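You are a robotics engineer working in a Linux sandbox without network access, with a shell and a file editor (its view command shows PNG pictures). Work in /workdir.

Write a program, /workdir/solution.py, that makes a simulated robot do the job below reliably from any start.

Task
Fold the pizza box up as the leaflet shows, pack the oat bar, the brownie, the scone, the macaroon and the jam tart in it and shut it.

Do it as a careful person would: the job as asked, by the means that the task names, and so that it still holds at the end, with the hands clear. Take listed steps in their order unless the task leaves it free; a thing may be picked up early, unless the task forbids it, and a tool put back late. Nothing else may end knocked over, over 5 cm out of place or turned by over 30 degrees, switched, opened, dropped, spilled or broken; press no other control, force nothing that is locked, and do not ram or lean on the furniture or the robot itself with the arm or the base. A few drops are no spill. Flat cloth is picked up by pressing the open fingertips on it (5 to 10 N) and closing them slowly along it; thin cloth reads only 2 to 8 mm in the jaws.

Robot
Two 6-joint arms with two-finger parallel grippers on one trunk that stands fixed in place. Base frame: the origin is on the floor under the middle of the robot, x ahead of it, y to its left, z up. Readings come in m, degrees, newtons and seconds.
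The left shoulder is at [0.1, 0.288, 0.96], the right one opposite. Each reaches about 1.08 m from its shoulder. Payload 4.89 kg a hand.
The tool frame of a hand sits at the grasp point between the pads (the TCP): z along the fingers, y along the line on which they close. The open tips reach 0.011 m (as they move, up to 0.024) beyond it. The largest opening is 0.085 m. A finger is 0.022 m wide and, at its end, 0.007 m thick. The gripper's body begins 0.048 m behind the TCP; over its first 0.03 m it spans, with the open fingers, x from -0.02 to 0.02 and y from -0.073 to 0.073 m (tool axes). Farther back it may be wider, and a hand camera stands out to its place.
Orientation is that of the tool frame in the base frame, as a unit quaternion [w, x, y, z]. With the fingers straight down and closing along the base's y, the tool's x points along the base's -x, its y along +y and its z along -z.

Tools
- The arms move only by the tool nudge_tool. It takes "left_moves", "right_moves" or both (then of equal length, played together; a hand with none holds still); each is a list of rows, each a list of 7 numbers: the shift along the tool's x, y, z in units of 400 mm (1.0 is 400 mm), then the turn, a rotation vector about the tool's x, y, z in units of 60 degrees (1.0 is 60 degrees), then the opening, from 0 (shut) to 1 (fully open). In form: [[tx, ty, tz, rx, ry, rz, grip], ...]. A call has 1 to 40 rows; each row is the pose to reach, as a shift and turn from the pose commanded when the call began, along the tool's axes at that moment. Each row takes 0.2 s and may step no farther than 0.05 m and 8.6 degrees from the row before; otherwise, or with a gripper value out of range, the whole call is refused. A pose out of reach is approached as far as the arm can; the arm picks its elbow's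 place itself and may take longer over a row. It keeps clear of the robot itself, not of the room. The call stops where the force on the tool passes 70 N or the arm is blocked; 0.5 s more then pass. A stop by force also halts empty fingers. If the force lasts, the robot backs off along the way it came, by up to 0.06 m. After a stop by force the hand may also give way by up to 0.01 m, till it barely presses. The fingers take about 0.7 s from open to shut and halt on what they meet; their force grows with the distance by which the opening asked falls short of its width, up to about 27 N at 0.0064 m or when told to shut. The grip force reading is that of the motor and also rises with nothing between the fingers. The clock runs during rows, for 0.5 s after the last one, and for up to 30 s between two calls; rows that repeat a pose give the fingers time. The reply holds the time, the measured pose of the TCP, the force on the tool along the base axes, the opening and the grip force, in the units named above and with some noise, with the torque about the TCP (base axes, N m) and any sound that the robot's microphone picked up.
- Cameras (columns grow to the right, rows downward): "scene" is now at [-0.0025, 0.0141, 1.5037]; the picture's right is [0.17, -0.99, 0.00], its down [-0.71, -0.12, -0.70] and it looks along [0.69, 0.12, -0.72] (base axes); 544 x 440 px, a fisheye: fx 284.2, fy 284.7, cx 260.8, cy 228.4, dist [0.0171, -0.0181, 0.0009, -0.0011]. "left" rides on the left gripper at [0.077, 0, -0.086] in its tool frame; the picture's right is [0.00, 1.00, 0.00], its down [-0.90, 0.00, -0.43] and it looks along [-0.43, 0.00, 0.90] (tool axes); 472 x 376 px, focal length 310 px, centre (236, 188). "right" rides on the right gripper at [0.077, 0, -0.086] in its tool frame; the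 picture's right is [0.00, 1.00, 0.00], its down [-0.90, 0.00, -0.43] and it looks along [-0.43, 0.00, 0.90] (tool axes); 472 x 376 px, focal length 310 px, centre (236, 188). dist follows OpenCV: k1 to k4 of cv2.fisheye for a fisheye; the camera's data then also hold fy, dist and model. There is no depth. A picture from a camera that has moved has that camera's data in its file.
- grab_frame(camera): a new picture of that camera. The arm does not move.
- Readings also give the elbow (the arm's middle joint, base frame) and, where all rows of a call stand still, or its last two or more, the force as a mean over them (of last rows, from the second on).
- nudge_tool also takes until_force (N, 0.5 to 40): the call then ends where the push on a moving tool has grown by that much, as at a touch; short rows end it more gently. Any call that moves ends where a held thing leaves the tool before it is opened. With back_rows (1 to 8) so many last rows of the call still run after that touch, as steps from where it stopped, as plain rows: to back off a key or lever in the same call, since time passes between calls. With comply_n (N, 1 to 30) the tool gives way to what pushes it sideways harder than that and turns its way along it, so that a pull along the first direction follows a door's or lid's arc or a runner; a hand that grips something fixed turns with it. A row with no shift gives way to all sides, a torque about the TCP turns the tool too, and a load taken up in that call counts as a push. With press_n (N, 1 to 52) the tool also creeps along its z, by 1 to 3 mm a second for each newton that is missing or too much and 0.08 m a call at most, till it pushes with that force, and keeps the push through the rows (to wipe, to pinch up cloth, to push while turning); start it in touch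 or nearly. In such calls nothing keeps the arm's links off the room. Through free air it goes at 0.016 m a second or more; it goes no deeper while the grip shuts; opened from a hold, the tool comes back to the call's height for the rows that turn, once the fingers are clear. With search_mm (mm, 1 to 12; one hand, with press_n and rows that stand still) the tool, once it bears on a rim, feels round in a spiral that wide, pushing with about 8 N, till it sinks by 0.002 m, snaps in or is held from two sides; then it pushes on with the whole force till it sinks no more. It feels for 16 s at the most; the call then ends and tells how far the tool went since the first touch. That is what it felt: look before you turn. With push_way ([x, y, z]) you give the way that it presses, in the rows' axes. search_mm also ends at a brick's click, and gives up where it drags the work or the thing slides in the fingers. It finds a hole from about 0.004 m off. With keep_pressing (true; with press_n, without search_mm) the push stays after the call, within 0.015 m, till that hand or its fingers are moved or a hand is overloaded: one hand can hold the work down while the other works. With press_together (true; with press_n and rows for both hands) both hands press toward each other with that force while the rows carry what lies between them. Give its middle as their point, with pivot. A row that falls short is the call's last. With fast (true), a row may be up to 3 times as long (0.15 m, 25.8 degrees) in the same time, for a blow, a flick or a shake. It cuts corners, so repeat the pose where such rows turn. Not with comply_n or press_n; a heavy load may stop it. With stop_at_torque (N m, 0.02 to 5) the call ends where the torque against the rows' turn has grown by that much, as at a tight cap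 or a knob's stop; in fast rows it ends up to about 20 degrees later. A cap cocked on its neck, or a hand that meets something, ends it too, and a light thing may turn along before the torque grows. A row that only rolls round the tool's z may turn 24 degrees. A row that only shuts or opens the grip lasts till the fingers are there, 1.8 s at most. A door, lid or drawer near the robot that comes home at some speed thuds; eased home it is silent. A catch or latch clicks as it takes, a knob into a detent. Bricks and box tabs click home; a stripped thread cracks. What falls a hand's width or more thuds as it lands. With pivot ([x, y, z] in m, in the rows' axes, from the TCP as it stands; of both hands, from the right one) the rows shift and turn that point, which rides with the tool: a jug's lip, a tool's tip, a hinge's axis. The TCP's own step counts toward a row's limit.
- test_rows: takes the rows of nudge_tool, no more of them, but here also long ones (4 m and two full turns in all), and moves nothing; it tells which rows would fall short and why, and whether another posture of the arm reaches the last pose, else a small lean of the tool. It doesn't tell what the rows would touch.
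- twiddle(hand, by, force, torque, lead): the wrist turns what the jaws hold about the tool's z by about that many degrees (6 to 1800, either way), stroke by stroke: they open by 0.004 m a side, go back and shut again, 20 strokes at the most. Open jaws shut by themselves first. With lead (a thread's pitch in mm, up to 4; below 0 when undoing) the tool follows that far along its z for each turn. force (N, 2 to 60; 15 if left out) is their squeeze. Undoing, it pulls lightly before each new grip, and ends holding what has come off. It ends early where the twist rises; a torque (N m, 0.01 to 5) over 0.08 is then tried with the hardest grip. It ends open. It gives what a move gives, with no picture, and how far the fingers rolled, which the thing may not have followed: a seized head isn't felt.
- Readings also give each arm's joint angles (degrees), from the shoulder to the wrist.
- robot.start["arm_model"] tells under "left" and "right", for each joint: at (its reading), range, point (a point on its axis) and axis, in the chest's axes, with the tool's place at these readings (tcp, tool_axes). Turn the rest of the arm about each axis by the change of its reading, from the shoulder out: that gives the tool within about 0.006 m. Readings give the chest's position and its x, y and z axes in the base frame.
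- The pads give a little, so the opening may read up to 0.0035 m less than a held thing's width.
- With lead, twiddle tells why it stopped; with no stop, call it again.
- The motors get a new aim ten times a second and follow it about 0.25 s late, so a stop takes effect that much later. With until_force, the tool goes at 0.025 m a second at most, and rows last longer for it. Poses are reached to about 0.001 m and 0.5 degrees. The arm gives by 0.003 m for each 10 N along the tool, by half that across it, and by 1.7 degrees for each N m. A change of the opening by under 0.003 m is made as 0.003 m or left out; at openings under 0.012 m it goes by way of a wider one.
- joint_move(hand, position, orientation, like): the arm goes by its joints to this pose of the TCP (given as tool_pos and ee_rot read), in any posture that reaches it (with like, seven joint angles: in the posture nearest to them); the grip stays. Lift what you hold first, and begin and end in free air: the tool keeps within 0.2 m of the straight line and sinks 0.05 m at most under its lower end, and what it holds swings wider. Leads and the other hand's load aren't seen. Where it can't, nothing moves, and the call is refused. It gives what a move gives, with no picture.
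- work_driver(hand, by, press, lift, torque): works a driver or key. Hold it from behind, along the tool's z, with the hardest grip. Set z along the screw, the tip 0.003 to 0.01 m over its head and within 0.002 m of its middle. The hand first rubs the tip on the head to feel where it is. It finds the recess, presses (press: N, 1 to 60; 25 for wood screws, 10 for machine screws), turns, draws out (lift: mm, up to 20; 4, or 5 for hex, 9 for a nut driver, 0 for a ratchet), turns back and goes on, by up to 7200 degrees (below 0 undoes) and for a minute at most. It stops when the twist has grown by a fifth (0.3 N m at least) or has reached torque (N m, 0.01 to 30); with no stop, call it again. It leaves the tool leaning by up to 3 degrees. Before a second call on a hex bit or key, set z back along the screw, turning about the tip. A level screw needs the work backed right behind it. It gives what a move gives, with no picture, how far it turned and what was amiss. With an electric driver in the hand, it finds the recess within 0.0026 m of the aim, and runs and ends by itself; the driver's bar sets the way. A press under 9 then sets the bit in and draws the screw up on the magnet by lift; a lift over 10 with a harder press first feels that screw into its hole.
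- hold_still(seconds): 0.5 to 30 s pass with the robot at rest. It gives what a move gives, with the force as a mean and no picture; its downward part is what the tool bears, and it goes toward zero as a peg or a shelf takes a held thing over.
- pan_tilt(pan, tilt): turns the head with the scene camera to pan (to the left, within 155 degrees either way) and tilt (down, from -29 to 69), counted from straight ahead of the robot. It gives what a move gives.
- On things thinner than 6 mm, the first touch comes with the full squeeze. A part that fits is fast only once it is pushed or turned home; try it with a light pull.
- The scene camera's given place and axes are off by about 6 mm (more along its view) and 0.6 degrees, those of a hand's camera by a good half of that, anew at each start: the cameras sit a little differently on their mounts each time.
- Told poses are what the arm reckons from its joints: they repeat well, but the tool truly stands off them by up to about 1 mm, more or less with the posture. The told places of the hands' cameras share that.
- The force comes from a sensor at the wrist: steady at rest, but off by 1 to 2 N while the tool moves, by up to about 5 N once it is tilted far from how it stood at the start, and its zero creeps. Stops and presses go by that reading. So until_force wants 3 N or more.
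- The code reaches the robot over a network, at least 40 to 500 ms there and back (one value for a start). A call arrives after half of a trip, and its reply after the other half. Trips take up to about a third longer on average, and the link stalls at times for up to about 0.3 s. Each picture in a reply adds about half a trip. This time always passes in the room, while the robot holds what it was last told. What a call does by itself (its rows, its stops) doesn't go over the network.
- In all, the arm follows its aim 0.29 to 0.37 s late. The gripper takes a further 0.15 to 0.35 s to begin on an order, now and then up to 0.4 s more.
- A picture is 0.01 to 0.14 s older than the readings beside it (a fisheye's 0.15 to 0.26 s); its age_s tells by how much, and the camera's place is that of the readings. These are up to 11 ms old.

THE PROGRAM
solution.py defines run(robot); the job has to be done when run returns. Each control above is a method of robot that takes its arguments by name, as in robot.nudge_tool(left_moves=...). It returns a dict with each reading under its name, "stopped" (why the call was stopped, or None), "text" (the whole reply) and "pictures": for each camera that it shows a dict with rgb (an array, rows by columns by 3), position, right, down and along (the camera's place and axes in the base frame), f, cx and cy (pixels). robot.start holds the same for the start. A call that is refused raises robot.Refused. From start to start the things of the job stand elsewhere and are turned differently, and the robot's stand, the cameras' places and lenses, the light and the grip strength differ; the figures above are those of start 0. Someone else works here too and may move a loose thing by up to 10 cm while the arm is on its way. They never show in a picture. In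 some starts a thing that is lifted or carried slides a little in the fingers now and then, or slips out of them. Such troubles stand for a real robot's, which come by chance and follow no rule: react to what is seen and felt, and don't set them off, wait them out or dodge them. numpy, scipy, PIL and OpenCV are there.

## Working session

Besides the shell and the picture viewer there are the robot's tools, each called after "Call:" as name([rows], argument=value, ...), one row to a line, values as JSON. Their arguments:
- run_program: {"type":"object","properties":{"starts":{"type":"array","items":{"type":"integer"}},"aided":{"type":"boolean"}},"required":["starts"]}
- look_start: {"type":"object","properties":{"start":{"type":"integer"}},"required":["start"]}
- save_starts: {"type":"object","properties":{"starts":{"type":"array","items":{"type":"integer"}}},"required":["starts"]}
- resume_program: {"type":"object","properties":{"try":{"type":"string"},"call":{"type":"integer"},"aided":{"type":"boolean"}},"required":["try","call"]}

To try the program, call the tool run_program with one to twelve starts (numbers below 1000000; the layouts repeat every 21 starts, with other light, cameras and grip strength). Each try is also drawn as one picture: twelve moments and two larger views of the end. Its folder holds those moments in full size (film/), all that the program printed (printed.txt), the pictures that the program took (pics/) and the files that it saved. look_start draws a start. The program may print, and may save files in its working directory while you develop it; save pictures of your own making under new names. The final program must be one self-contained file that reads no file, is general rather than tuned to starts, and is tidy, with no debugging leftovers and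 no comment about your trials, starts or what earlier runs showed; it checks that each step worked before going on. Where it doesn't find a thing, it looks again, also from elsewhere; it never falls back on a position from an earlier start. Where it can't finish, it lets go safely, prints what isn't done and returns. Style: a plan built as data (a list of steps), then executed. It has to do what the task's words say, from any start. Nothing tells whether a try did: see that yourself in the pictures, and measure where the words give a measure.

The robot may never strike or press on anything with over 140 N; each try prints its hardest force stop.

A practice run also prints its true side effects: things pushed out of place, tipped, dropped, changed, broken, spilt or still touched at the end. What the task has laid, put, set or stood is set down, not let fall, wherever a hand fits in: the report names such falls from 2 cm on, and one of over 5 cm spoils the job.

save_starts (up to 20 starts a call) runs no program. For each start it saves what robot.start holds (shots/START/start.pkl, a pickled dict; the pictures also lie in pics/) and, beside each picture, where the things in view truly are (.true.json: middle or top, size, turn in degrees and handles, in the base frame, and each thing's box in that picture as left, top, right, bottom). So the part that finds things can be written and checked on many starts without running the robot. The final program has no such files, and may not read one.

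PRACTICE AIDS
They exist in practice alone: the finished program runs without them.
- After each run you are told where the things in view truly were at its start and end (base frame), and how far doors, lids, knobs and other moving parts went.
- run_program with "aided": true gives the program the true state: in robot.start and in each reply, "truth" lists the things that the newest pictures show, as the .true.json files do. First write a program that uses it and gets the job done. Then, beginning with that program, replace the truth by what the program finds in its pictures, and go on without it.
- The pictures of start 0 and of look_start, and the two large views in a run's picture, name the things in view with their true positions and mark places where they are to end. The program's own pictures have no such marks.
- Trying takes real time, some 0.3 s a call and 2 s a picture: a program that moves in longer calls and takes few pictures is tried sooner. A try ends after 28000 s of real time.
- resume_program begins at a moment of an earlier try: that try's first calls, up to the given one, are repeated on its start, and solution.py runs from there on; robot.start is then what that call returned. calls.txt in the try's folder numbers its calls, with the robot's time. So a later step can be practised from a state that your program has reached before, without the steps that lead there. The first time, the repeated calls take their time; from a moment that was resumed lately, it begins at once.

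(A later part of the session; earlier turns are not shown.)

```bash
cd /workdir && cat src/a_core.py src/b_model.py
```

```text
import functools
import itertools
import math
from typing import NamedTuple

import cv2
import numpy as np
from scipy.ndimage import uniform_filter1d
from scipy.spatial.transform import Rotation

X, Y, Z = np.eye(3)
HANDS = ("left", "right")
OTHER = {"left": "right", "right": "left"}
TABLE_HEIGHT = 0.74     # of a usual table; the first guess for looking and feeling


class Failed(Exception):
    """A step did not do what it should."""


class Blocked(Failed):
    """An arm met something, or would have."""


class NoWay(Failed):
    """No route was found that keeps clear of everything."""


class Slipped(Failed):
    """What was carried has left the fingers."""


# ---------------------------------------------------------------- geometry

def unit(v):
    v = np.asarray(v, float)
    return v / math.sqrt(v @ v)


def cross(a, b):
    return np.array([a[1] * b[2] - a[2] * b[1], a[2] * b[0] - a[0] * b[2], a[0] * b[1] - a[1] * b[0]])


def level(v):
    return unit([v[0], v[1], 0.0])


def turn(axis, degrees):
    return cv2.Rodrigues(unit(axis) * math.radians(degrees))[0]


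def swing(u, w, degrees):
    """The pair u, w turned so that u goes toward w."""
    c, s = math.cos(math.radians(degrees)), math.sin(math.radians(degrees))
    return u * c + w * s, w * c - u * s


def axes(z, x):
    """Tool axes with the fingers along z and the camera as near to the side x as can be."""
    z = unit(z)
    x = unit(x - z * (x @ z))
    return np.stack([x, cross(z, x), z], 1)


def leaning(toward, degrees):
    """Direction of the fingers when the wrist leans from the upright toward a side."""
    return -swing(Z, toward, degrees)[0]


def degrees_between(A, B):
    return math.degrees(Rotation.from_matrix(A.T @ B).magnitude())


class Pose(NamedTuple):
    p: np.ndarray
    R: np.ndarray
    grip: float = 0.0

    def shifted(self, by):
        return Pose(self.p + by, self.R, self.grip)

    def opened(self, grip):
        return Pose(self.p, self.R, grip)


class Block(NamedTuple):
    centre: np.ndarray
    R: np.ndarray
    half: np.ndarray
    rounding: float = 0.0


# ---------------------------------------------------------------- the arms' shape

SHOULDER = {"left": np.array([0.06, 0.42, 0.96]), "right": np.array([0.06, -0.42, 0.96])}
MIRROR = {"left": -1.0, "right": 1.0}
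UPPER_ARM, FOREARM, STROKE = 0.425, 0.392, 0.085
ROLL_LIMIT = 168
FINGER_BALLS = 8


def tip_depth(grip):
    return 0.024 - 0.013 * grip ** 2.6


def tip_corners(R, grip=0.0):
    """Corners of the fingertips, seen from the TCP."""
    inner = STROKE / 2 * grip
    ys = (-inner - 0.007, -inner, inner, inner + 0.007)
    return np.array([[x, y, tip_depth(grip)] for x in (-0.011, 0.011) for y in ys]) @ R.T


def tip_reach(R, way, grip=0.0):
    return float((tip_corners(R, grip) @ way).max())


def arm_joints(hand, p, z):
    """Places of the arm's joints and the wrist's axis for a tool at p along z; None if out of reach."""
    s = MIRROR[hand]
    flange = p - 0.242 * z
    out = flange - SHOULDER[hand]
    spread = math.hypot(out[0], out[1])
    if spread < 0.22:
        return None
    ahead, side = swing(X, Y, math.degrees(math.atan2(out[1], out[0]) - s * math.asin(0.134 / spread)))
    axis = cross(z, side)
    if axis @ axis < 0.1:
        return None
    axis = unit(axis)
    wrist = flange - 0.1 * axis
    forearm_end = wrist - s * 0.127 * side
    far, high = (forearm_end - SHOULDER[hand]) @ ahead, forearm_end[2] - SHOULDER[hand][2]
    bend = (far * far + high * high - UPPER_ARM ** 2 - FOREARM ** 2) / (2 * UPPER_ARM * FOREARM)
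    if not -0.925 < bend < 0.965:
        return None
    pitch = math.atan2(far, high) - math.atan2(FOREARM * math.sqrt(1 - bend * bend), UPPER_ARM + FOREARM * bend)
    shoulder = SHOULDER[hand] + s * 0.138 * side
    elbow = shoulder + UPPER_ARM * (math.sin(pitch) * ahead + math.cos(pitch) * Z)
    return np.array([shoulder, elbow, elbow - s * 0.131 * side, forearm_end, wrist, flange]), axis


def roll_of(hand, pose):
    """Angle of the last joint; None if the pose is out of reach."""
    arm = arm_joints(hand, pose.p, pose.R[:, 2])
    if arm is None:
        return None
    x, z = pose.R[:, 0], pose.R[:, 2]
    return math.degrees(math.atan2(x @ cross(arm[1], z), -x @ arm[1]))


def rolled_pose(hand, p, z, roll, grip):
    arm = arm_joints(hand, p, z)
    return arm and Pose(p, axes(z, swing(-arm[1], cross(arm[1], z), roll)[0]), grip)


def hand_balls(grip):
    """Balls (x, y, z, radius) that cover the gripper, in tool axes; the fingers' ends come first."""
    w, t = STROKE / 2 * grip, tip_depth(grip)
    fingers, links = [], []
    for s in (-1, 1):
        knuckle = np.array([0, s * (w + 0.017), t - 0.051])
        crank = np.array([0, s * (0.055 + 0.007 * grip), -0.064 - 0.024 * grip])
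        fingers += [(x, s * (w + 0.0035), t - 0.004, 0.005) for x in (-0.007, 0.007)]
        fingers += [(0, s * (w + 0.005), t - 0.016, 0.011), (0, s * (w + 0.008), t - 0.033, 0.012)]
        links += [(*knuckle, 0.018), (*((knuckle + crank) / 2 + s * 0.004 * Y), 0.016), (*crank, 0.014),
                  (0, s * 0.022, -0.083, 0.026)]
    body = [(0, 0, -0.068, 0.028), (0.077, 0, -0.086, 0.021), (0.052, 0, -0.1, 0.013), (-0.042, 0, -0.088, 0.025)]
    body += [(0, 0, z, 0.041) for z in (-0.115, -0.15, -0.185, -0.22)]
    return np.array(fingers + links + body)


def link_balls():
    """Each ball of the arm as a mix of its joints' places, and the balls' radii."""
    mix, radii, joint = [], [], np.eye(6)
    for k, (count, radius) in enumerate(((7, 0.06), (2, 0.062), (9, 0.045), (4, 0.045), (3, 0.045))):
        mix += [joint[k] * (1 - t) + joint[k + 1] * t for t in np.linspace(0, 1, count)]
        radii += [radius] * count
    caps = [1.2 * joint[4] - 0.2 * joint[5], 1.12 * joint[3] - 0.12 * joint[4]]
    return np.array(mix + caps), np.array(radii + [0.043, 0.045])


LINK_MIX, LINK_RADII = link_balls()


def balls(hand, pose):
    """Balls that cover the gripper and the arm; None if the pose is out of reach."""
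    arm = arm_joints(hand, pose.p, pose.R[:, 2])
    if arm is None:
        return None
    gripper = hand_balls(pose.grip)
    gripper[:, :3] = pose.p + gripper[:, :3] @ pose.R.T
    return np.vstack([gripper, np.c_[LINK_MIX @ arm[0], LINK_RADII]])


def ball_gap(A, B):
    square = (A[:, :3] ** 2).sum(1)[:, None] + (B[:, :3] ** 2).sum(1) - 2 * A[:, :3] @ B[:, :3].T
    a, b = (radii + 0.004 * (radii > 0.042) for radii in (A[:, 3], B[:, 3]))
    return float((np.sqrt(np.maximum(square, 0)) - a[:, None] - b).min())


def block_gap(A, blocks):
    if not blocks:
        return 1.0
    centre, R, half, rounding = (np.array(part) for part in zip(*blocks))
    out = np.abs((A[None, :, :3] - centre[:, None]) @ R) - half[:, None]
    distance = np.linalg.norm(np.maximum(out, 0), axis=2) + np.minimum(out.max(2), 0)
    return float((distance - rounding[:, None] - A[:, 3]).min())


# ---------------------------------------------------------------- driving the robot

class Rig:
    """Turns poses in the base frame into the robot's relative rows and keeps the last readings."""

    def __init__(self, robot):
        self.robot = robot
        self.reading = robot.start
        self.aim = {hand: self.measured(hand, min(1.0, self.width(hand) / STROKE)) for hand in HANDS}
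        self.trail = {hand: [] for hand in HANDS}
        self.clicks = 0

    def measured(self, hand, grip=0.0):
        w, x, y, z = self.reading[hand + "_ee_rot"]
        return Pose(self.place(hand), Rotation.from_quat([x, y, z, w]).as_matrix(), grip)

    def place(self, hand):
        return np.array(self.reading[hand + "_tool_pos"], float)

    def force(self, hand):
        return np.array(self.reading[hand + "_force"], float)

    def width(self, hand):
        return self.reading[hand + "_gripper_width"]

    def tip_height(self, hand):
        now = self.measured(hand)
        return now.p[2] - tip_reach(now.R, -Z, self.aim[hand].grip)

    def settle(self, hand):
        """In free air: take over the measured pose if stops or presses have shifted the commanded one."""
        aim = self.aim[hand]
        now = self.measured(hand, aim.grip)
        if np.linalg.norm(now.p - aim.p) > 0.0012 or degrees_between(now.R, aim.R) > 0.7:
            self.aim[hand] = now

    def take(self, reply):
        self.reading = reply
        self.clicks += sum(line.count("click") for line in reply["text"].splitlines() if line.startswith("heard"))

    def move(self, hand, poses, step=0.04, dwell=0, carrying=False, **options):
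        """Go through the poses in straight lines. Returns whether a touch that was asked for ended it."""
        rows, last = [], self.aim[hand]
        for pose in poses:
            twist = Rotation.from_matrix(last.R.T @ pose.R).as_rotvec()
            count = max(1, math.ceil(np.linalg.norm(pose.p - last.p) / step - 1e-6),
                        math.ceil(math.degrees(np.linalg.norm(twist)) / 8.2))
            grip = self.aim[hand].grip if carrying else pose.grip
            rows += [Pose(last.p + (pose.p - last.p) * t, last.R @ cv2.Rodrigues(twist * t)[0], grip)
                     for t in np.arange(1, count + 1) / count]
            last = pose
        rows += rows[-1:] * dwell
        for first in range(0, len(rows), 40):
            part, origin = rows[first:first + 40], self.aim[hand]
            moves = [[*(origin.R.T @ (p - origin.p) / 0.4).tolist(),
                      *(Rotation.from_matrix(origin.R.T @ R).as_rotvec(degrees=True) / 60).tolist(), float(grip)]
                     for p, R, grip in part]
            self.take(self.robot.nudge_tool(**{hand + "_moves": moves}, **options))
            why = self.reading["stopped"] or ("out of reach" in self.reading["text"] and "out of reach")
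            if not why:
                self.aim[hand] = part[-1]
                self.trail[hand] += part
                continue
            reached = min(range(len(part)), key=lambda k: np.linalg.norm(part[k].p - self.place(hand)))
            self.aim[hand] = now = self.measured(hand, part[reached].grip)
            self.trail[hand] += part[:reached]
            if "left the tool" in why:
                if carrying:
                    self.keep_hold(hand)
                return self.move(hand, rows[first + reached:], step, carrying=carrying, **options)
            if "limit" in why:
                self.aim[OTHER[hand]] = self.measured(OTHER[hand], self.aim[OTHER[hand]].grip)
            if "blocked" in why or "reach" in why:
                raise Blocked(f"the {hand} hand was stopped: {why}")
            if "until_force" in options and "limit" not in why:
                self.aim[hand] = Pose(now.p, part[-1].R, now.grip)
                return True
            raise Failed(f"the {hand} hand was stopped: {why}")
        return False

    def shift(self, hand, by, **options):
        return self.move(hand, [self.aim[hand].shifted(by)], **options)

    def grip(self, hand, opening, **options):
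        self.move(hand, [self.aim[hand].opened(opening)], **options)

    def squeeze(self, hand, opening, steps):
        """Shut the fingers from an opening on, a little further each time, until they bear lightly."""
        for step in range(steps):
            self.grip(hand, opening - step * 0.0031 / STROKE)
            forces = []
            for _ in range(3):
                self.wait(0.5)
                forces.append(self.reading[hand + "_finger_force"])
            say("squeeze", round(self.aim[hand].grip * STROKE, 4), self.width(hand), forces)
            if np.median(forces) > 1.8:
                return True
        return False

    def keep_hold(self, hand):
        if not self.squeeze(hand, self.aim[hand].grip, 3):
            raise Slipped("it slipped out of the fingers")

    def press(self, hand, newtons, rows=8, **options):
        push_way = (self.aim[hand].R.T @ -Z).tolist()
        self.move(hand, [self.aim[hand]] * rows, press_n=newtons, push_way=push_way, **options)

    def wait(self, seconds):
        self.take(self.robot.hold_still(seconds=seconds))

    def back_out(self, hand, height):
        """Go back along the way the hand came until it is at this height."""
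        if self.aim[hand].p[2] < height:
            way = list(itertools.takewhile(lambda pose: pose.p[2] < height, reversed(self.trail[hand])))
            self.move(hand, way[:120], step=0.02)
            self.shift(hand, max(height - self.aim[hand].p[2], 0) * Z, step=0.02)

# ---------------------------------------------------------------- the carton

CARD = 0.003


class Panel(NamedTuple):
    parent: str
    crease: tuple      # middle of the crease on the flat blank
    outward: tuple
    outline: tuple     # corners as (along the crease, away from it)

    @property
    def length(self):
        return max(out for _, out in self.outline)


def both_ends(*half):
    return tuple(half) + tuple((-along, out) for along, out in reversed(half))


def carton_panels():
    """The blank: x leads away from the robot, y toward the front wall. Along a crease is outward turned left."""
    panels = {
        "base": Panel("", (0, -0.0965), (0, 1), both_ends((0.0915, 0), (0.0915, 0.193))),
        "front wall": Panel("base", (0, 0.0965), (0, 1), both_ends((0.0925, 0), (0.0925, 0.05))),
        "wall top": Panel("front wall", (0, 0.1465), (0, 1), both_ends((0.088, 0), (0.088, 0.007))),
        "inner wall": Panel("wall top", (0, 0.1535), (0, 1), both_ends((0.088, 0), (0.085, 0.047))),
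        "back wall": Panel("base", (0, -0.0965), (0, -1), both_ends((0.0925, 0), (0.0925, 0.05))),
        "lid": Panel("back wall", (0, -0.1465), (0, -1), both_ends((0.087, 0), (0.087, 0.183))),
        "flap": Panel("lid", (0, -0.3295), (0, -1), both_ends((0.081, 0), (0.069, 0.041))),
    }
    wing = ((-0.083, 0), (-0.068, 0.04), (0.04, 0.04), (0.066, 0.027), (0.079, 0.014), (0.085, 0))
    for name, s in (("near", -1), ("far", 1)):
        side = f"{name} side"
        panels[side] = Panel("base", (s * 0.0915, 0), (s, 0), both_ends((0.093, 0), (0.093, 0.05)))
        panels[f"{name} wing"] = Panel("lid", (s * 0.087, -0.238), (s, 0), tuple((s * a, b) for a, b in wing))
        for end, e, length in (("front", 1, 0.059), ("back", -1, 0.056)):
            ear = ((-0.0225, 0), (-0.0225, length), (0.0125, length), (0.0225, length - 0.019), (0.0225, 0))
            panels[f"{name} {end} ear"] = Panel(side, (s * 0.117, e * 0.093), (0, e),
                                                tuple((-s * e * a, b) for a, b in ear))
    return panels


PANELS = carton_panels()


class Carton:
    """Where the carton lies and how far each crease is folded."""

    def __init__(self, centre, yaw, angles=None):
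        self.centre, self.yaw = np.array(centre, float), yaw
        self.angles = {**dict.fromkeys(PANELS, 0.0), **(angles or {})}
        self.x, self.y = swing(X, Y, yaw)
        self.frames = {}

    def at(self, x, y, z=0.0):
        return self.centre + x * self.x + y * self.y + z * Z

    def contains(self, point):
        return max(abs((point - self.centre) @ self.x), abs((point - self.centre) @ self.y)) < 0.092

    def folded(self, angles):
        return Carton(self.centre, self.yaw, {**self.angles, **angles})

    def placed(self, centre, yaw):
        return Carton(centre, yaw, self.angles)

    def frame(self, name):
        """Rotation and shift that take points of the flat blank to where this panel has them."""
        if not name:
            return np.stack([self.x, self.y, Z], 1), self.at(0, 0, CARD / 2)
        if name not in self.frames:
            panel = PANELS[name]
            R, t = self.frame(panel.parent)
            fold = turn(cross((*panel.outward, 0), Z), self.angles[name])
            pivot = np.array([*panel.crease, 0])
            self.frames[name] = R @ fold, t + R @ (pivot - fold @ pivot)
        return self.frames[name]

    def crease(self, name, along=0.0):
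        """A point on a crease, the way its panel points while unfolded, and the way it folds."""
        panel = PANELS[name]
        R, t = self.frame(panel.parent)
        out, inner = R @ (*panel.outward, 0), R[:, 2]
        return t + R @ (*panel.crease, 0) + along * cross(inner, out), out, inner

    def plate(self, name):
        """The middle of a panel's crease and its axes: along the crease, away from it, to its inner face."""
        point, out, inner = self.crease(name)
        away, face = swing(out, inner, self.angles[name])
        return point, cross(inner, out), away, face

    def corners(self, name):
        point, along, away, _ = self.plate(name)
        return point + np.array(PANELS[name].outline) @ [along, away]

    def blocks(self, without=()):
        """The panels that stand off the table."""
        found = []
        for name, panel in PANELS.items():
            point, along, away, face = self.plate(name)
            middle = point + away * panel.length / 2
            if name not in without and middle[2] > self.centre[2] + CARD:
                half = (max(abs(a) for a, _ in panel.outline), panel.length / 2, CARD / 2)
                found.append(Block(middle, np.stack([along, away, face], 1), np.array(half)))
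        return found


def either(name, *angles):
    return [{name: angle} for angle in angles]


def with_children(name):
    return [name] + [n for child, panel in PANELS.items() if panel.parent == name for n in with_children(child)]
```

```bash
cd /workdir && cat src/b_sight.py src/f_pack.py
```

```text
# ---------------------------------------------------------------- pictures

class View:
    """A picture, its camera, and the balls of the arms that may hide things from it."""

    def __init__(self, name, picture, arms, mount):
        self.name, self.lens, self.arms = name, picture, arms
        self.shape = np.array(picture["rgb"].shape[:2])
        self.mount(mount)

    def rgb(self):
        return cv2.GaussianBlur(np.asarray(self.lens["rgb"], np.float32), (0, 0), 0.6)

    def white(self):
        """The colour of what is palest in the picture."""
        rgb = self.rgb[::4, ::4].reshape(-1, 3)
        return np.median(rgb[rgb[:, 2] >= np.percentile(rgb[:, 2], 90)], 0)

    def mount(self, error):
        """Correct the camera's told place by a shift and a turn in its own axes."""
        told = np.stack([self.lens[key] for key in ("right", "down", "along")], 1)
        self.place = self.lens["position"] + told @ error[:3]
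        self.R = told @ cv2.Rodrigues(np.array(error[3:]))[0]

    def pixels(self, points):
        seen, lens = (points - self.place) @ self.R, self.lens
        if lens.get("model") == "fisheye":
            aside = np.hypot(seen[..., 0], seen[..., 1]) + 1e-9
            angle = np.arctan2(aside, seen[..., 2])
            scale = angle * np.polyval([*lens["dist"][::-1], 1], angle ** 2) / aside
        else:
            scale = 1 / np.maximum(seen[..., 2], 1e-3)
        return seen[..., :2] * scale[..., None] * [lens["f"], lens.get("fy", lens["f"])] + [lens["cx"], lens["cy"]]

    def at(self, pixels):
        flat = pixels.reshape(len(pixels), -1, 2).astype(np.float32)
        return cv2.remap(self.rgb, flat, None, cv2.INTER_LINEAR).reshape(*pixels.shape[:-1], 3)

    def sees(self, points):
        pixels = self.pixels(points)
        inside = ((pixels > 3) & (pixels < self.shape[::-1] - 4)).all(-1)
        return inside & in_sight(self.place, self.R[:, 2], points, self.arms)


def in_sight(eye, along, points, arms):
    """Whether points lie ahead of an eye with no ball of the arms in between."""
    rays = (points - eye).astype(np.float32)
    length = np.linalg.norm(rays, axis=-1)
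    rays /= length[..., None]
    free = rays @ along > 0.55
    for *centre, radius in arms:
        to = centre - eye
        if to @ to > (radius + 0.02) ** 2:
            ahead = rays @ to
            free &= (ahead < math.sqrt(to @ to - (radius * 1.1) ** 2)) | (ahead > length)
    return free


def grid(centre, x, half, pitch):
    """Points of a level raster: rows run along x, columns to its left."""
    rows, columns = (np.arange(-round(h / pitch), round(h / pitch) + 1) * pitch for h in half)
    return centre + rows[:, None, None] * x + columns[None, :, None] * cross(Z, x)


def tint(rgb):
    """How much more red than green and green than blue a colour has, whatever its brightness."""
    return -np.diff(np.log(rgb + 8), axis=-1)


def shade(rgb, white):
    """A colour's tint and the log of its brightness, both against white."""
    return np.concatenate([tint(rgb) - tint(white), np.log((rgb[..., 1:2] + 8) / (white[1] + 8))], -1)


def stencil(polygons, shape):
    mask = np.zeros(shape, np.uint8)
    for polygon in polygons:
        cv2.fillConvexPoly(mask, cv2.convexHull(np.round(np.clip(polygon, -3e3, 3e3) * 16).astype(np.int32)), 1, shift=4)
    return mask


def grown(mask, cells):
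    size = 2 * abs(cells) + 1
    change = cv2.dilate if cells > 0 else cv2.erode
    return change(mask.astype(np.uint8), cv2.getStructuringElement(cv2.MORPH_ELLIPSE, (size, size))) > 0


def shadows(carton, eye):
    """Each panel as it covers the table when seen from the eye."""
    return [eye + (c - eye) * ((carton.centre[2] - eye[2]) / (c[:, 2:] - eye[2])) for c in map(carton.corners, PANELS)]


def covered(carton, eye, points):
    """The cells of a raster that the carton covers."""
    steps = np.stack([points[0, 1] - points[0, 0], points[1, 0] - points[0, 0]], 1)
    return stencil([(c - points[0, 0]) @ steps / (steps[:, 0] @ steps[:, 0]) for c in shadows(carton, eye)], points.shape[:2])


# ---------------------------------------------------------------- finding the carton

def search_carton(view, guess, reach, turns):
    """The place within reach of a guess where the carton's outline covers card and has none around it, with a score."""
    pitch = 0.005
    points = grid(guess.centre, X, (reach + 0.43, reach + 0.43), pitch)
    rgb, seen = view.at(view.pixels(points)), view.sees(points)
    brightness = np.percentile(rgb[seen][:, 1], 85) if seen.any() else 1.0
    card = (np.clip((rgb[..., 1] - rgb[..., 2]) / brightness, 0, 0.3) - 0.13) * seen
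    patch, best = grid(guess.centre, X, (0.43, 0.43), pitch), (-1.0, guess)
    for yaw in guess.yaw + turns:
        inside = covered(guess.placed(guess.centre, yaw), view.place, patch) > 0
        ring = grown(inside, 6) & ~inside
        weights = inside / inside.sum() - ring / ring.sum()
        scores = cv2.matchTemplate(card.astype(np.float32), weights.astype(np.float32), cv2.TM_CCORR)
        row, column = np.unravel_index(scores.argmax(), scores.shape)
        if scores[row, column] > best[0]:
            best = (scores[row, column], guess.placed(points[row + len(patch) // 2, column + len(patch) // 2], yaw))
    return best


def outline_marks():
    """Points along the panels' edges: panel, place (along, away) and the edge's direction."""
    marks = []
    for k, panel in enumerate(PANELS.values()):
        corners = np.array(panel.outline)
        for a, b in zip(corners, np.roll(corners, -1, 0)):
            length = np.linalg.norm(b - a)
            count = int(length / 0.006)
            marks += [(k, *(a + (b - a) * t / count), *(b - a) / length) for t in range(1, count)]
    return np.array(marks)


MARKS = outline_marks()


def mark_places(carton, marks):
    """Each mark's place, the direction of its edge and the normal of its panel."""
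    point, along, away, face = np.array([carton.plate(name) for name in PANELS])[marks[:, 0].astype(int)].transpose(1, 0, 2)
    return point + marks[:, 1:2] * along + marks[:, 2:3] * away, marks[:, 3:4] * along + marks[:, 4:5] * away, face


def contour(carton, view):
    """The marks on the carton's contour in a view, which face of the card shows there, and the contour's normals."""
    faces = [[carton.corners(name) + s * CARD / 2 * carton.plate(name)[3] for s in (-1, 1)] for name in PANELS]
    mask = stencil([2 * view.pixels(np.vstack(both)) for both in faces], 2 * view.shape)
    points, edge, face = mark_places(carton, MARKS)
    pixels = view.pixels(points)
    normals = (view.pixels(points + 0.001 * edge) - pixels) @ [[0, 1], [-1, 0]]
    normals /= np.linalg.norm(normals, axis=1)[:, None] + 1e-9
    thickness = view.pixels(points + CARD / 2 * face) - pixels
    found = []
    for normal in (normals, -normals):
        side = np.sign((thickness * normal).sum(1))
        probes = (pixels + side[:, None] * thickness)[:, None] + normal[:, None] * np.array([-4, 1.2, 3, 6])[:, None]
        filled = cv2.remap(mask, 2 * probes.astype(np.float32), None, cv2.INTER_NEAREST)
        found.append(np.c_[MARKS, side, normal][(filled == [1, 0, 0, 0]).all(1) & view.sees(points)])
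    return np.vstack(found)


def contour_pixels(carton, view, marks):
    points, _, face = mark_places(carton, marks)
    return view.pixels(points + marks[:, 5:6] * face * CARD / 2)


def card_edges(view, pixels, normals, reach):
    """How far along each normal the card gives way to the table; nan where it doesn't."""
    steps = np.arange(-reach - 2.5, reach + 3, 0.5)
    rgb = view.at(pixels[:, None] + steps[:, None] * normals[:, None])
    brown = rgb[..., 0] - rgb[..., 2]
    hue = tint(rgb).sum(-1)
    inner, outer = np.s_[:, :-10], np.s_[:, 10:]
    likely = (hue[inner] - hue[outer] > 0.25) & (rgb[..., 2][outer] > 1.15 * rgb[..., 2][inner])
    fall = (brown[:, 3:-7] - brown[:, 7:-3]) / (brown[inner] + 10)
    best = (fall * likely * (1 - 0.3 * np.abs(steps[5:-5]) / reach)).argmax(1)
    rows = np.arange(len(pixels))
    window = brown[rows[:, None], best[:, None] + np.arange(11)]
    share = np.clip((window - window[:, -1:]) / np.maximum(window[:, :1] - window[:, -1:], 1), 0, 1)
    return np.where(likely[rows, best] & (fall[rows, best] > 0.15), steps[best] + 0.5 * share.sum(1) - 0.25, np.nan)


def fit_carton(carton, views, play, mounts=None, height_play=1e-6):
    """Fit the carton's contour to the views. play tells how far panels may be off, in degrees. If mounts are
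    given, they are fitted too. Returns the carton and, for each view, the marks it should show and which it does."""
    names, cameras = list(play), sorted({view.name for view in views}) if mounts else []
    spread = [0.02, 0.02, height_play, 3.0, *play.values()]
    for camera in cameras:
        spread += [0.006] * 3 + [0.008] * 3 if camera == "scene" else [0.003] * 3 + [0.005] * 3
    spread = np.array(spread)

    def model(state):
        values = state * spread
        for view in views if mounts else ():
            mounts[view.name] = values[4 + len(names):].reshape(-1, 6)[cameras.index(view.name)]
            view.mount(mounts[view.name])
        bent = {name: carton.angles[name] + change for name, change in zip(names, values[4:])}
        return Carton(carton.centre + values[:3], carton.yaw + values[3], {**carton.angles, **bent})

    state = np.zeros(len(spread))
    for reach in (28, 16, 10, 6, 4, 3):
        now, matches = model(state), []
        for view in views:
            marks = contour(now, view)
            if len(marks):
                pixels = contour_pixels(now, view, marks)
                offsets = card_edges(view, pixels, marks[:, 6:], min(reach, 6) if view.name == "scene" else reach)
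                matches.append((view, marks, (pixels * marks[:, 6:]).sum(1) + offsets))
        if not matches:
            return carton, []

        def misses(state):
            now = model(state)
            return np.concatenate([(contour_pixels(now, view, marks) * marks[:, 6:]).sum(1) - target
                                   for view, marks, target in matches])

        miss = misses(state)
        slopes = np.stack([(misses(state + 0.01 * e) - miss) / 0.01 for e in np.eye(len(state))], 1)
        found, change = np.isfinite(miss), np.zeros(len(state))
        for scale in np.geomspace(reach, reach / 5, 6):
            weights = 0.5 / (1 + ((miss[found] + slopes[found] @ change) / scale) ** 2) ** 2
            weighted = slopes[found].T * weights
            change = -np.linalg.solve(weighted @ slopes[found] + np.eye(len(state)), weighted @ miss[found] + state)
        state = state + change
    good = np.split(np.abs(np.nan_to_num(misses(state), nan=9)) < 1.5, np.cumsum([len(m[1]) for m in matches]))
    return model(state), [(view, marks, hits) for (view, marks, _), hits in zip(matches, good)]


# ---------------------------------------------------------------- finding the table and the board

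class Table(NamedTuple):
    """The table top: its front edge's right end, the level direction away from that edge, its length and depth."""
    corner: np.ndarray
    inward: np.ndarray
    length: float
    depth: float

    @property
    def R(self):
        return np.stack([self.inward, cross(Z, self.inward), Z], 1)

    def local(self, points):
        return (points - self.corner) @ self.R

    def block(self, low, high):
        low, high = np.array(low), np.array(high)
        return Block(self.corner + self.R @ (low + high) / 2, self.R, (high - low) / 2)


def bare_table(view, carton, points):
    """The cells of a raster that look like the table around the carton."""
    rgb, seen = view.at(view.pixels(points)), view.sees(points)
    card = covered(carton, view.place, points)
    around = rgb[grown(card, 10) & ~grown(card, 3) & seen]
    around = around[around[:, 2] >= np.median(around[:, 2])]
    colour = np.median(around, 0)
    off = np.abs(tint(cv2.blur(rgb, (3, 3))) - tint(colour))
    return grown(grown(seen & (off < [0.065, 0.11]).all(-1) & (rgb[..., 1] > 0.62 * colour[1]), -1), 1), card, seen


def find_table(view, carton):
    pitch = 0.004
    points = grid(carton.centre, carton.x, (0.6, 0.9), pitch)
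    bare, card, seen = bare_table(view, carton, points)
    rim = points[1:][bare[1:] & ~bare[:-1] & (grown(seen, -3) & ~grown(card, 3))[1:]] - carton.centre
    best = (0, None)
    for yaw in np.arange(-45, 45, 0.5):
        depth = rim @ swing(carton.x, carton.y, yaw)[0]
        counts = np.convolve(np.histogram(depth, np.arange(-0.4, 0.0, pitch))[0], np.ones(3), "same")
        if counts.max() > best[0]:
            best = (counts.max(), rim[np.abs(depth + 0.4 - (counts.argmax() + 0.5) * pitch) < 0.01])
    if best[0] < 0.15 / pitch:
        raise Failed("the table's edge was not found")
    middle = best[1].mean(0)
    inward = unit(cross(np.linalg.svd(best[1] - middle, full_matrices=False)[2][0], Z))
    inward *= -np.sign(inward @ middle)
    front = Table(carton.centre + middle - inward * pitch / 2, inward, 0.0, 0.0)
    strip = grid(front.corner, inward, (0.016, 0.9), pitch)
    cells = np.rint((strip - points[0, 0]) @ np.stack([carton.x, carton.y], 1) / pitch).astype(int)
    cells = tuple(np.clip(cells[..., k], 0, bare.shape[k] - 1) for k in (0, 1))
    edge = (bare[cells][-1] & ~bare[cells][0]) | card[cells].any(0)
    edge = np.flatnonzero(np.convolve(edge, np.ones(7), "same") == 7)
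    hidden = np.r_[~grown(seen, -3)[cells].all(0)[:edge.min() - 4][::-1][:40], False].argmin()
    right, left = (np.array([edge.min() - 3 - hidden, edge.max() + 3]) - strip.shape[1] // 2) * pitch
    depth, along, _ = front.local(points[bare]).T
    far = np.percentile(depth[(along > left - 0.2) & (along < left)], 99.5)
    return Table(front.corner + right * front.R[:, 1], inward, left - right, far)


def find_leaflet(view, carton, table):
    """The block behind the blank in which the leaflet stands, wide enough for all that hides the wall there."""
    along = np.arange(0.05, table.length - 0.05, 0.005)
    behind = table.corner + np.array([[(table.depth + d, a, 0) for a in along] for d in np.arange(0.02, 0.1, 0.01)]) @ table.R.T
    pink = tint(view.at(view.pixels(behind))) @ [1, -1]
    other = np.median(pink, 0) < np.median(pink[:, -30:]) - 0.06
    other = along[np.convolve(other | ~view.sees(behind).all(0), np.ones(9), "same") > 7]
    foot = max(table.depth - 0.13, *(table.local(carton.corners(name))[:, 0].max() for name in PANELS))
    return table.block((foot, other.min(initial=table.length / 2) - 0.02, 0), (table.depth, other.max(initial=0.1) + 0.02, 0.32))


def find_board(view, carton, table):
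    """The block that the serving board and the pastries on it take up."""
    pitch = 0.004
    points = grid(table.corner + table.R @ (table.depth / 2, table.length / 2, 0) + 0.008 * Z, table.inward,
                  (table.depth / 2 - 0.005, table.length / 2 - 0.005), pitch)
    rgb = view.at(view.pixels(points))
    bare, card, seen = bare_table(view, carton, points)
    colour = np.median(rgb[bare], 0)
    wood = seen & ~grown(card, 2) & (rgb[..., 2] < 0.55 * colour[2]) & (tint(rgb)[..., 0] > tint(colour)[0] + 0.15)
    count, labels, stats, _ = cv2.connectedComponentsWithStats(grown(grown(grown(wood, 2), -5), 3).astype(np.uint8))
    if count < 2 or stats[1:, 4].max() * pitch ** 2 < 0.02:
        raise Failed("the serving board was not found")
    centre, size, yaw = cv2.minAreaRect(points[labels == 1 + stats[1:, 4].argmax()][:, :2].astype(np.float32))
    return Block(np.array([*centre, table.corner[2] + 0.018]), turn(Z, yaw), np.array([*size, 0.036]) / 2 + pitch / 2)


# ---------------------------------------------------------------- packing

class Kind(NamedTuple):
    size: tuple      # length, width, height
    turns: int       # it looks the same every so many degrees
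    top: tuple       # the outline that shows from above: its height and size as shares, and how domed it is
    colours: list    # tint and log of brightness within that outline, against white
    slot: tuple      # its place on the box's base
    heading: int     # how its length is turned there, so that the fingers have room beside it


GLOSSY_JAM = [(0.8, 0.0, -1.55), (0.5, -0.03, -1.0), (0.27, -0.04, -0.45)]
PASTRIES = {
    "oat bar": Kind((0.066, 0.036, 0.02), 180, (0.9, 0.97, 0), [(0.35, 0.51, -0.58)], (0.0, -0.056), 0),
    "brownie": Kind((0.046, 0.046, 0.024), 90, (0.9, 0.925, 0), [(0.19, 0.05, -1.33)], (0.002, -0.006), 90),
    "scone": Kind((0.05, 0.05, 0.025), 30, (0.67, 0.99, 0.3), [(0.32, 0.37, -0.5)], (-0.053, 0.003), 0),
    "macaroon": Kind((0.044, 0.044, 0.026), 30, (0.42, 0.98, 0.9), [(0.17, 0.28, -0.33)], (0.055, 0.003), 0),
    "jam tart": Kind((0.049, 0.049, 0.02), 30, (0.9, 0.775, 0), GLOSSY_JAM, (0.0, 0.051), 90),
}
BOARD = 0.01
BOARD_COLOURS = [(0.25, 0.16, -1.1)]


class Pastry(NamedTuple):
    foot: np.ndarray
    yaw: float


def pastry_block(name, pastry):
    length, width, height = PASTRIES[name].size
    centre = pastry.foot + height / 2 * Z
    if PASTRIES[name].turns < 90:
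        return Block(centre, np.eye(3), np.zeros(3), width / 2)
    return Block(centre, turn(Z, pastry.yaw), np.array([length, width, height]) / 2)


def likeness(shades, colours):
    spreads = [(0.05 + 0.3 * max(red - 0.3, 0), 0.05 + 0.1 * abs(yellow - 0.2), 0.4) for red, yellow, _ in colours]
    return 1 / (1 + (((shades[..., None, :] - colours) / spreads) ** 2).sum(-1).min(-1) / 2)


def top_outline(kind, pastry, eye):
    """Points just inside and just outside the outline that a pastry shows to an eye, seen from its foot."""
    height, size, domed = kind.top
    rays = np.array([swing(X, Y, bearing)[0] for bearing in range(3, 360, 6)])
    rings = []
    for margin in (-0.0018, 0.0018):
        half = np.array(kind.size) * size / 2 + margin
        rings.append(rays / np.linalg.norm(rays / half, np.inf if kind.turns >= 90 else 2, axis=1)[:, None])
    facing = cv2.Rodrigues(domed * cross(Z, unit(eye - pastry.foot)))[0]
    return np.array(rings) @ (facing @ turn(Z, pastry.yaw)).T + height * kind.size[2] * Z


def fit_pastry(view, white, kind, foot):
    """The place near a guess where a pastry's outline lies on edges with its colour inside, and how well it does."""
    best = (-1.0, Pastry(foot, 0.0))
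    for pitch, reach, yaws in ((0.002, 0.012, np.arange(0, kind.turns, 6)), (0.0005, 0.002, np.arange(-4, 5))):
        guess, best = best[1], (-1.0, None)
        feet = grid(guess.foot, X, (reach, reach), pitch).reshape(-1, 3)
        for yaw in guess.yaw + (yaws if kind.turns >= 90 else np.zeros(1)):
            inside, outside = (shade(view.at(view.pixels(feet[:, None] + ring)), white)
                               for ring in top_outline(kind, Pastry(foot, yaw), view.place))
            step = np.linalg.norm((inside - outside) / (0.12, 0.12, 0.4), axis=-1)
            support = step / np.hypot(step, 1) * np.sqrt(likeness(inside, kind.colours))
            scores = 0.6 * support.mean(1) + 0.4 * uniform_filter1d(support, 12, mode="wrap").min(1)
            if scores.max() > best[0]:
                best = (scores.max(), Pastry(feet[scores.argmax()], yaw))
    return best


def rate_pastries(view, white, table, carton, board):
    """Patches of a view that have a pastry's colour, each with how well its outline fits; the likeliest first."""
    pitch, top = 0.003, table.corner[2]
    points = grid(table.corner + table.R @ (table.depth / 2, table.length / 2, 0.028), table.inward,
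                  (table.depth / 2 + 0.02, table.length / 2), pitch)
    seen = view.sees(points) & (np.linalg.norm(points - view.place, axis=-1) < 0.42)
    shades = shade(cv2.blur(view.at(view.pixels(points)), (3, 3)), white)
    radius = np.linalg.norm(grid(np.zeros(3), X, (0.045, 0.045), pitch), axis=-1)
    core, ring = (mask / mask.sum() for mask in (abs(radius - 0.013) < 0.005, abs(radius - 0.04) < 0.006))
    wood = cv2.filter2D(1.0 * (likeness(shades, BOARD_COLOURS) > 0.35), -1, ring)
    whole, rated = grown(seen, -6) & (table.local(points)[..., 0] < table.depth - 0.02), []
    for name, kind in PASTRIES.items():
        scores = cv2.filter2D(likeness(shades, kind.colours), -1, core - 0.7 * ring) * whole
        for _ in range(4):
            k = np.unravel_index(scores.argmax(), scores.shape)
            if scores[k] < 0.1:
                break
            on_board = wood[k] > 0.3 or (np.abs((points[k] - board.centre) @ board.R) < board.half)[:2].all()
            floor = top + (CARD if carton.contains(points[k]) else BOARD * on_board)
            ray = points[k] - view.place
            foot = view.place + ray * (floor + 0.8 * kind.size[2] - view.place[2]) / ray[2]
            edges, pastry = fit_pastry(view, white, kind, np.array([*foot[:2], floor]))
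            if shows(view, name, pastry):
                rated.append((edges + 0.5 * scores[k], edges, name, pastry))
            scores[np.linalg.norm(points - points[k], axis=-1) < 0.03] = 0
    return [entry[1:] for entry in sorted(rated, key=lambda entry: -entry[0])]


def shows(view, name, pastry):
    return view.sees(pastry.foot + top_outline(PASTRIES[name], pastry, view.place)[1]).mean() > 0.9


def spot_pastries(cell, hand):
    """Bring the pastries' places up to date from where a hand is. Returns those that it sees."""
    view, found = cell.view(hand), {}
    for edges, name, pastry in rate_pastries(view, cell.white(hand), cell.table, cell.carton, cell.fixtures["board"]):
        if edges > 0.42 and name not in found and all(np.linalg.norm(pastry.foot - other.foot) > 0.03 for other in found.values()):
            found[name] = pastry
    probe_pastries(cell, found)
    cell.pastries = {name: pastry for name, pastry in cell.pastries.items() if not shows(view, name, pastry)} | found
    return found


def seek(cell, name):
    """Look for a pastry where it was last, then on the board, in the box and all along the table."""
    table = cell.table
    places = [cell.pastries[name].foot] * 2 if name in cell.pastries else []
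    places += [cell.fixtures["board"].centre, cell.carton.centre]
    places += [table.corner + table.R @ (depth, along, 0) for along in np.arange(table.length - 0.18, 0.3, -0.2)
               for depth in (0.12, 0.3)]
    for place in places:
        for _, option, body in cell.viewpoints(HANDS, np.array([*place[:2], cell.top + 0.02]), 0.3):
            now = cell.rig.aim[option.hand]
            if np.linalg.norm(now.p - option.poses[0].p) > 0.04 or degrees_between(now.R, option.poses[0].R) > 40:
                cell.make_way(option.hand, body)
                cell.travel(option.hand, option.poses[0])
                if name in spot_pastries(cell, option.hand):
                    return cell.pastries[name]
                break
    raise Failed(f"the {name} was not found")


def transfer(cell, name, pastry, roll, lean, ease, flip, unwind, detour):
    """The cost and the poses of taking a pastry to its slot: above it, round it, the carry, in the slot, above that.
    On the way the wrist may ease its lean, so that the pastry is set down on one edge first."""
    kind, carton = PASTRIES[name], cell.carton
    lengthwise = roll % kind.turns
    length, width = kind.size[1::-1] if lengthwise else kind.size[:2]
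    grip, slot = width / STROKE, carton.at(*kind.slot, CARD + length / 2 * math.sin(math.radians(ease)))
    x, y = swing(X, Y, pastry.yaw + roll)
    R = axes(leaning(x, lean), x)
    tips = -R[:, 2] * tip_depth(grip) - 0.006 * math.tan(math.radians(lean)) * x
    offset = tips * [1, 1, 0] + (0.002 + tip_reach(R, -Z, grip)) * Z
    spin = (carton.yaw + kind.heading + 90 - 90 * flip - pastry.yaw - roll + lengthwise + 180) % 360 - 180
    spin -= unwind * 360 * np.sign(spin)
    stops = np.array([pastry.foot, pastry.foot + detour * level(slot - pastry.foot), slot])
    stops[:, 2] = cell.top + 0.064 + slot[2] - carton.centre[2] - CARD
    carry = []
    for t in np.linspace(0, 1, 7):
        share = max(1.5 * t - 0.5, 0) if detour else t
        turned = turn(Z, spin * share) @ turn(y, -math.copysign(ease * share, lean))
        foot = np.array([np.interp(t, (0, 1 / 3 if detour else 0, 1), column) for column in stops.T])
        carry.append(Pose(foot + turned @ offset, turned @ R, grip))
    take = Pose(pastry.foot + offset, R, min(1.0, grip + 0.018 / STROKE))
    put = Pose(slot + turned @ offset, turned @ R, grip + 0.007 / STROKE)
    cost = 0.0002 * abs(lean) + 0.0005 * ease + 0.00001 * abs(spin) + 0.01 * detour + 0.00002 * lengthwise
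    return cost, [take.shifted(0.08 * Z), take, *carry, put, put.shifted(0.085 * Z)]


def set_down(rig, hand, pose):
    """Lower what is held into a pose, open the fingers as far as that has them and lift them out."""
    rig.move(hand, [pose.shifted(0.034 * Z)], step=0.015, carrying=True)
    rig.move(hand, [pose], step=0.003, until_force=4, carrying=True)
    note("down", rig.place(hand) - pose.p, rig.force(hand))
    if rig.place(hand)[2] > pose.p[2] + 0.012:
        raise Failed("something is in the place where it should go")
    rig.grip(hand, pose.grip, dwell=2)
    rig.shift(hand, 0.09 * Z, step=0.02)


def move_pastry(cell, name):
    rig, kind, pastry = cell.rig, PASTRIES[name], cell.pastries[name]
    others = [pastry_block(other, found) for other, found in cell.pastries.items() if other != name]
    choices = [range(0, 360, min(kind.turns, 90)), (0, -12, 12, -24, 24, -34, 34, -43, 43), (0, 12, 22), FLIPS, (0, 1), (0, 0.15)]
    hand, choice, _, _ = cell.alone(lambda _, *choice: transfer(cell, name, pastry, *choice), choices,
                                    cell.carton.blocks() + others, without=["board"])
    edges, near = fit_pastry(cell.view(hand), cell.white(hand), kind, pastry.foot)
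    turned = twist(kind, near.yaw - pastry.yaw)
    note("pack", name, hand, choice, round(edges, 2), near.foot - pastry.foot, turned)
    if edges < 0.33 or np.linalg.norm(near.foot - pastry.foot) > 0.01 or abs(turned) > 12:
        raise Failed(f"the {name} is not where it was")
    above, take, *carry, put, _ = transfer(cell, name, Pastry((pastry.foot + near.foot) / 2, pastry.yaw + turned / 2), *choice)[1]
    rig.move(hand, [above, take.shifted(0.034 * Z)], step=0.02)
    if rig.move(hand, [take], step=0.002, until_force=3.5):
        raise Failed(f"the fingers came down on the {name}")
    if not rig.squeeze(hand, carry[0].grip, 5):
        raise Failed(f"the {name} is not between the fingers")
    rig.trail[hand].clear()
    try:
        rig.move(hand, carry, step=0.02, carrying=True)
        rig.keep_hold(hand)
        probe(cell, hand)
        cell.glance("scene")
        set_down(rig, hand, put)
    except Slipped:
        raise
    except Failed:
        rig.move(hand, [pose for pose in reversed(rig.trail[hand]) if pose.p[2] > carry[0].p[2] - 0.005], step=0.02, carrying=True)
        set_down(rig, hand, take)
        raise
    finally:
        rig.trail[hand].clear()
        cell.pastries[name] = Pastry(np.array([*rig.place(hand)[:2], cell.top]), 0.0)


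def twist(kind, degrees):
    """A turn of a pastry, less what leaves its shape the same."""
    return (degrees + kind.turns / 2) % kind.turns - kind.turns / 2 if kind.turns >= 90 else 0.0


def in_slot(carton, name, pastry):
    kind = PASTRIES[name]
    return (np.linalg.norm((pastry.foot - carton.at(*kind.slot))[:2]) < 0.007
            and abs(twist(kind, pastry.yaw - carton.yaw - kind.heading)) < 12)


def pack(cell, name):
    head_view(cell, cell.carton.centre)
    for _ in range(3):
        pastry = seek(cell, name)
        if in_slot(cell.carton, name, pastry):
            return
        move_pastry(cell, name)
        cell.look()
    raise Failed(f"the {name} does not come to lie in its place")
```

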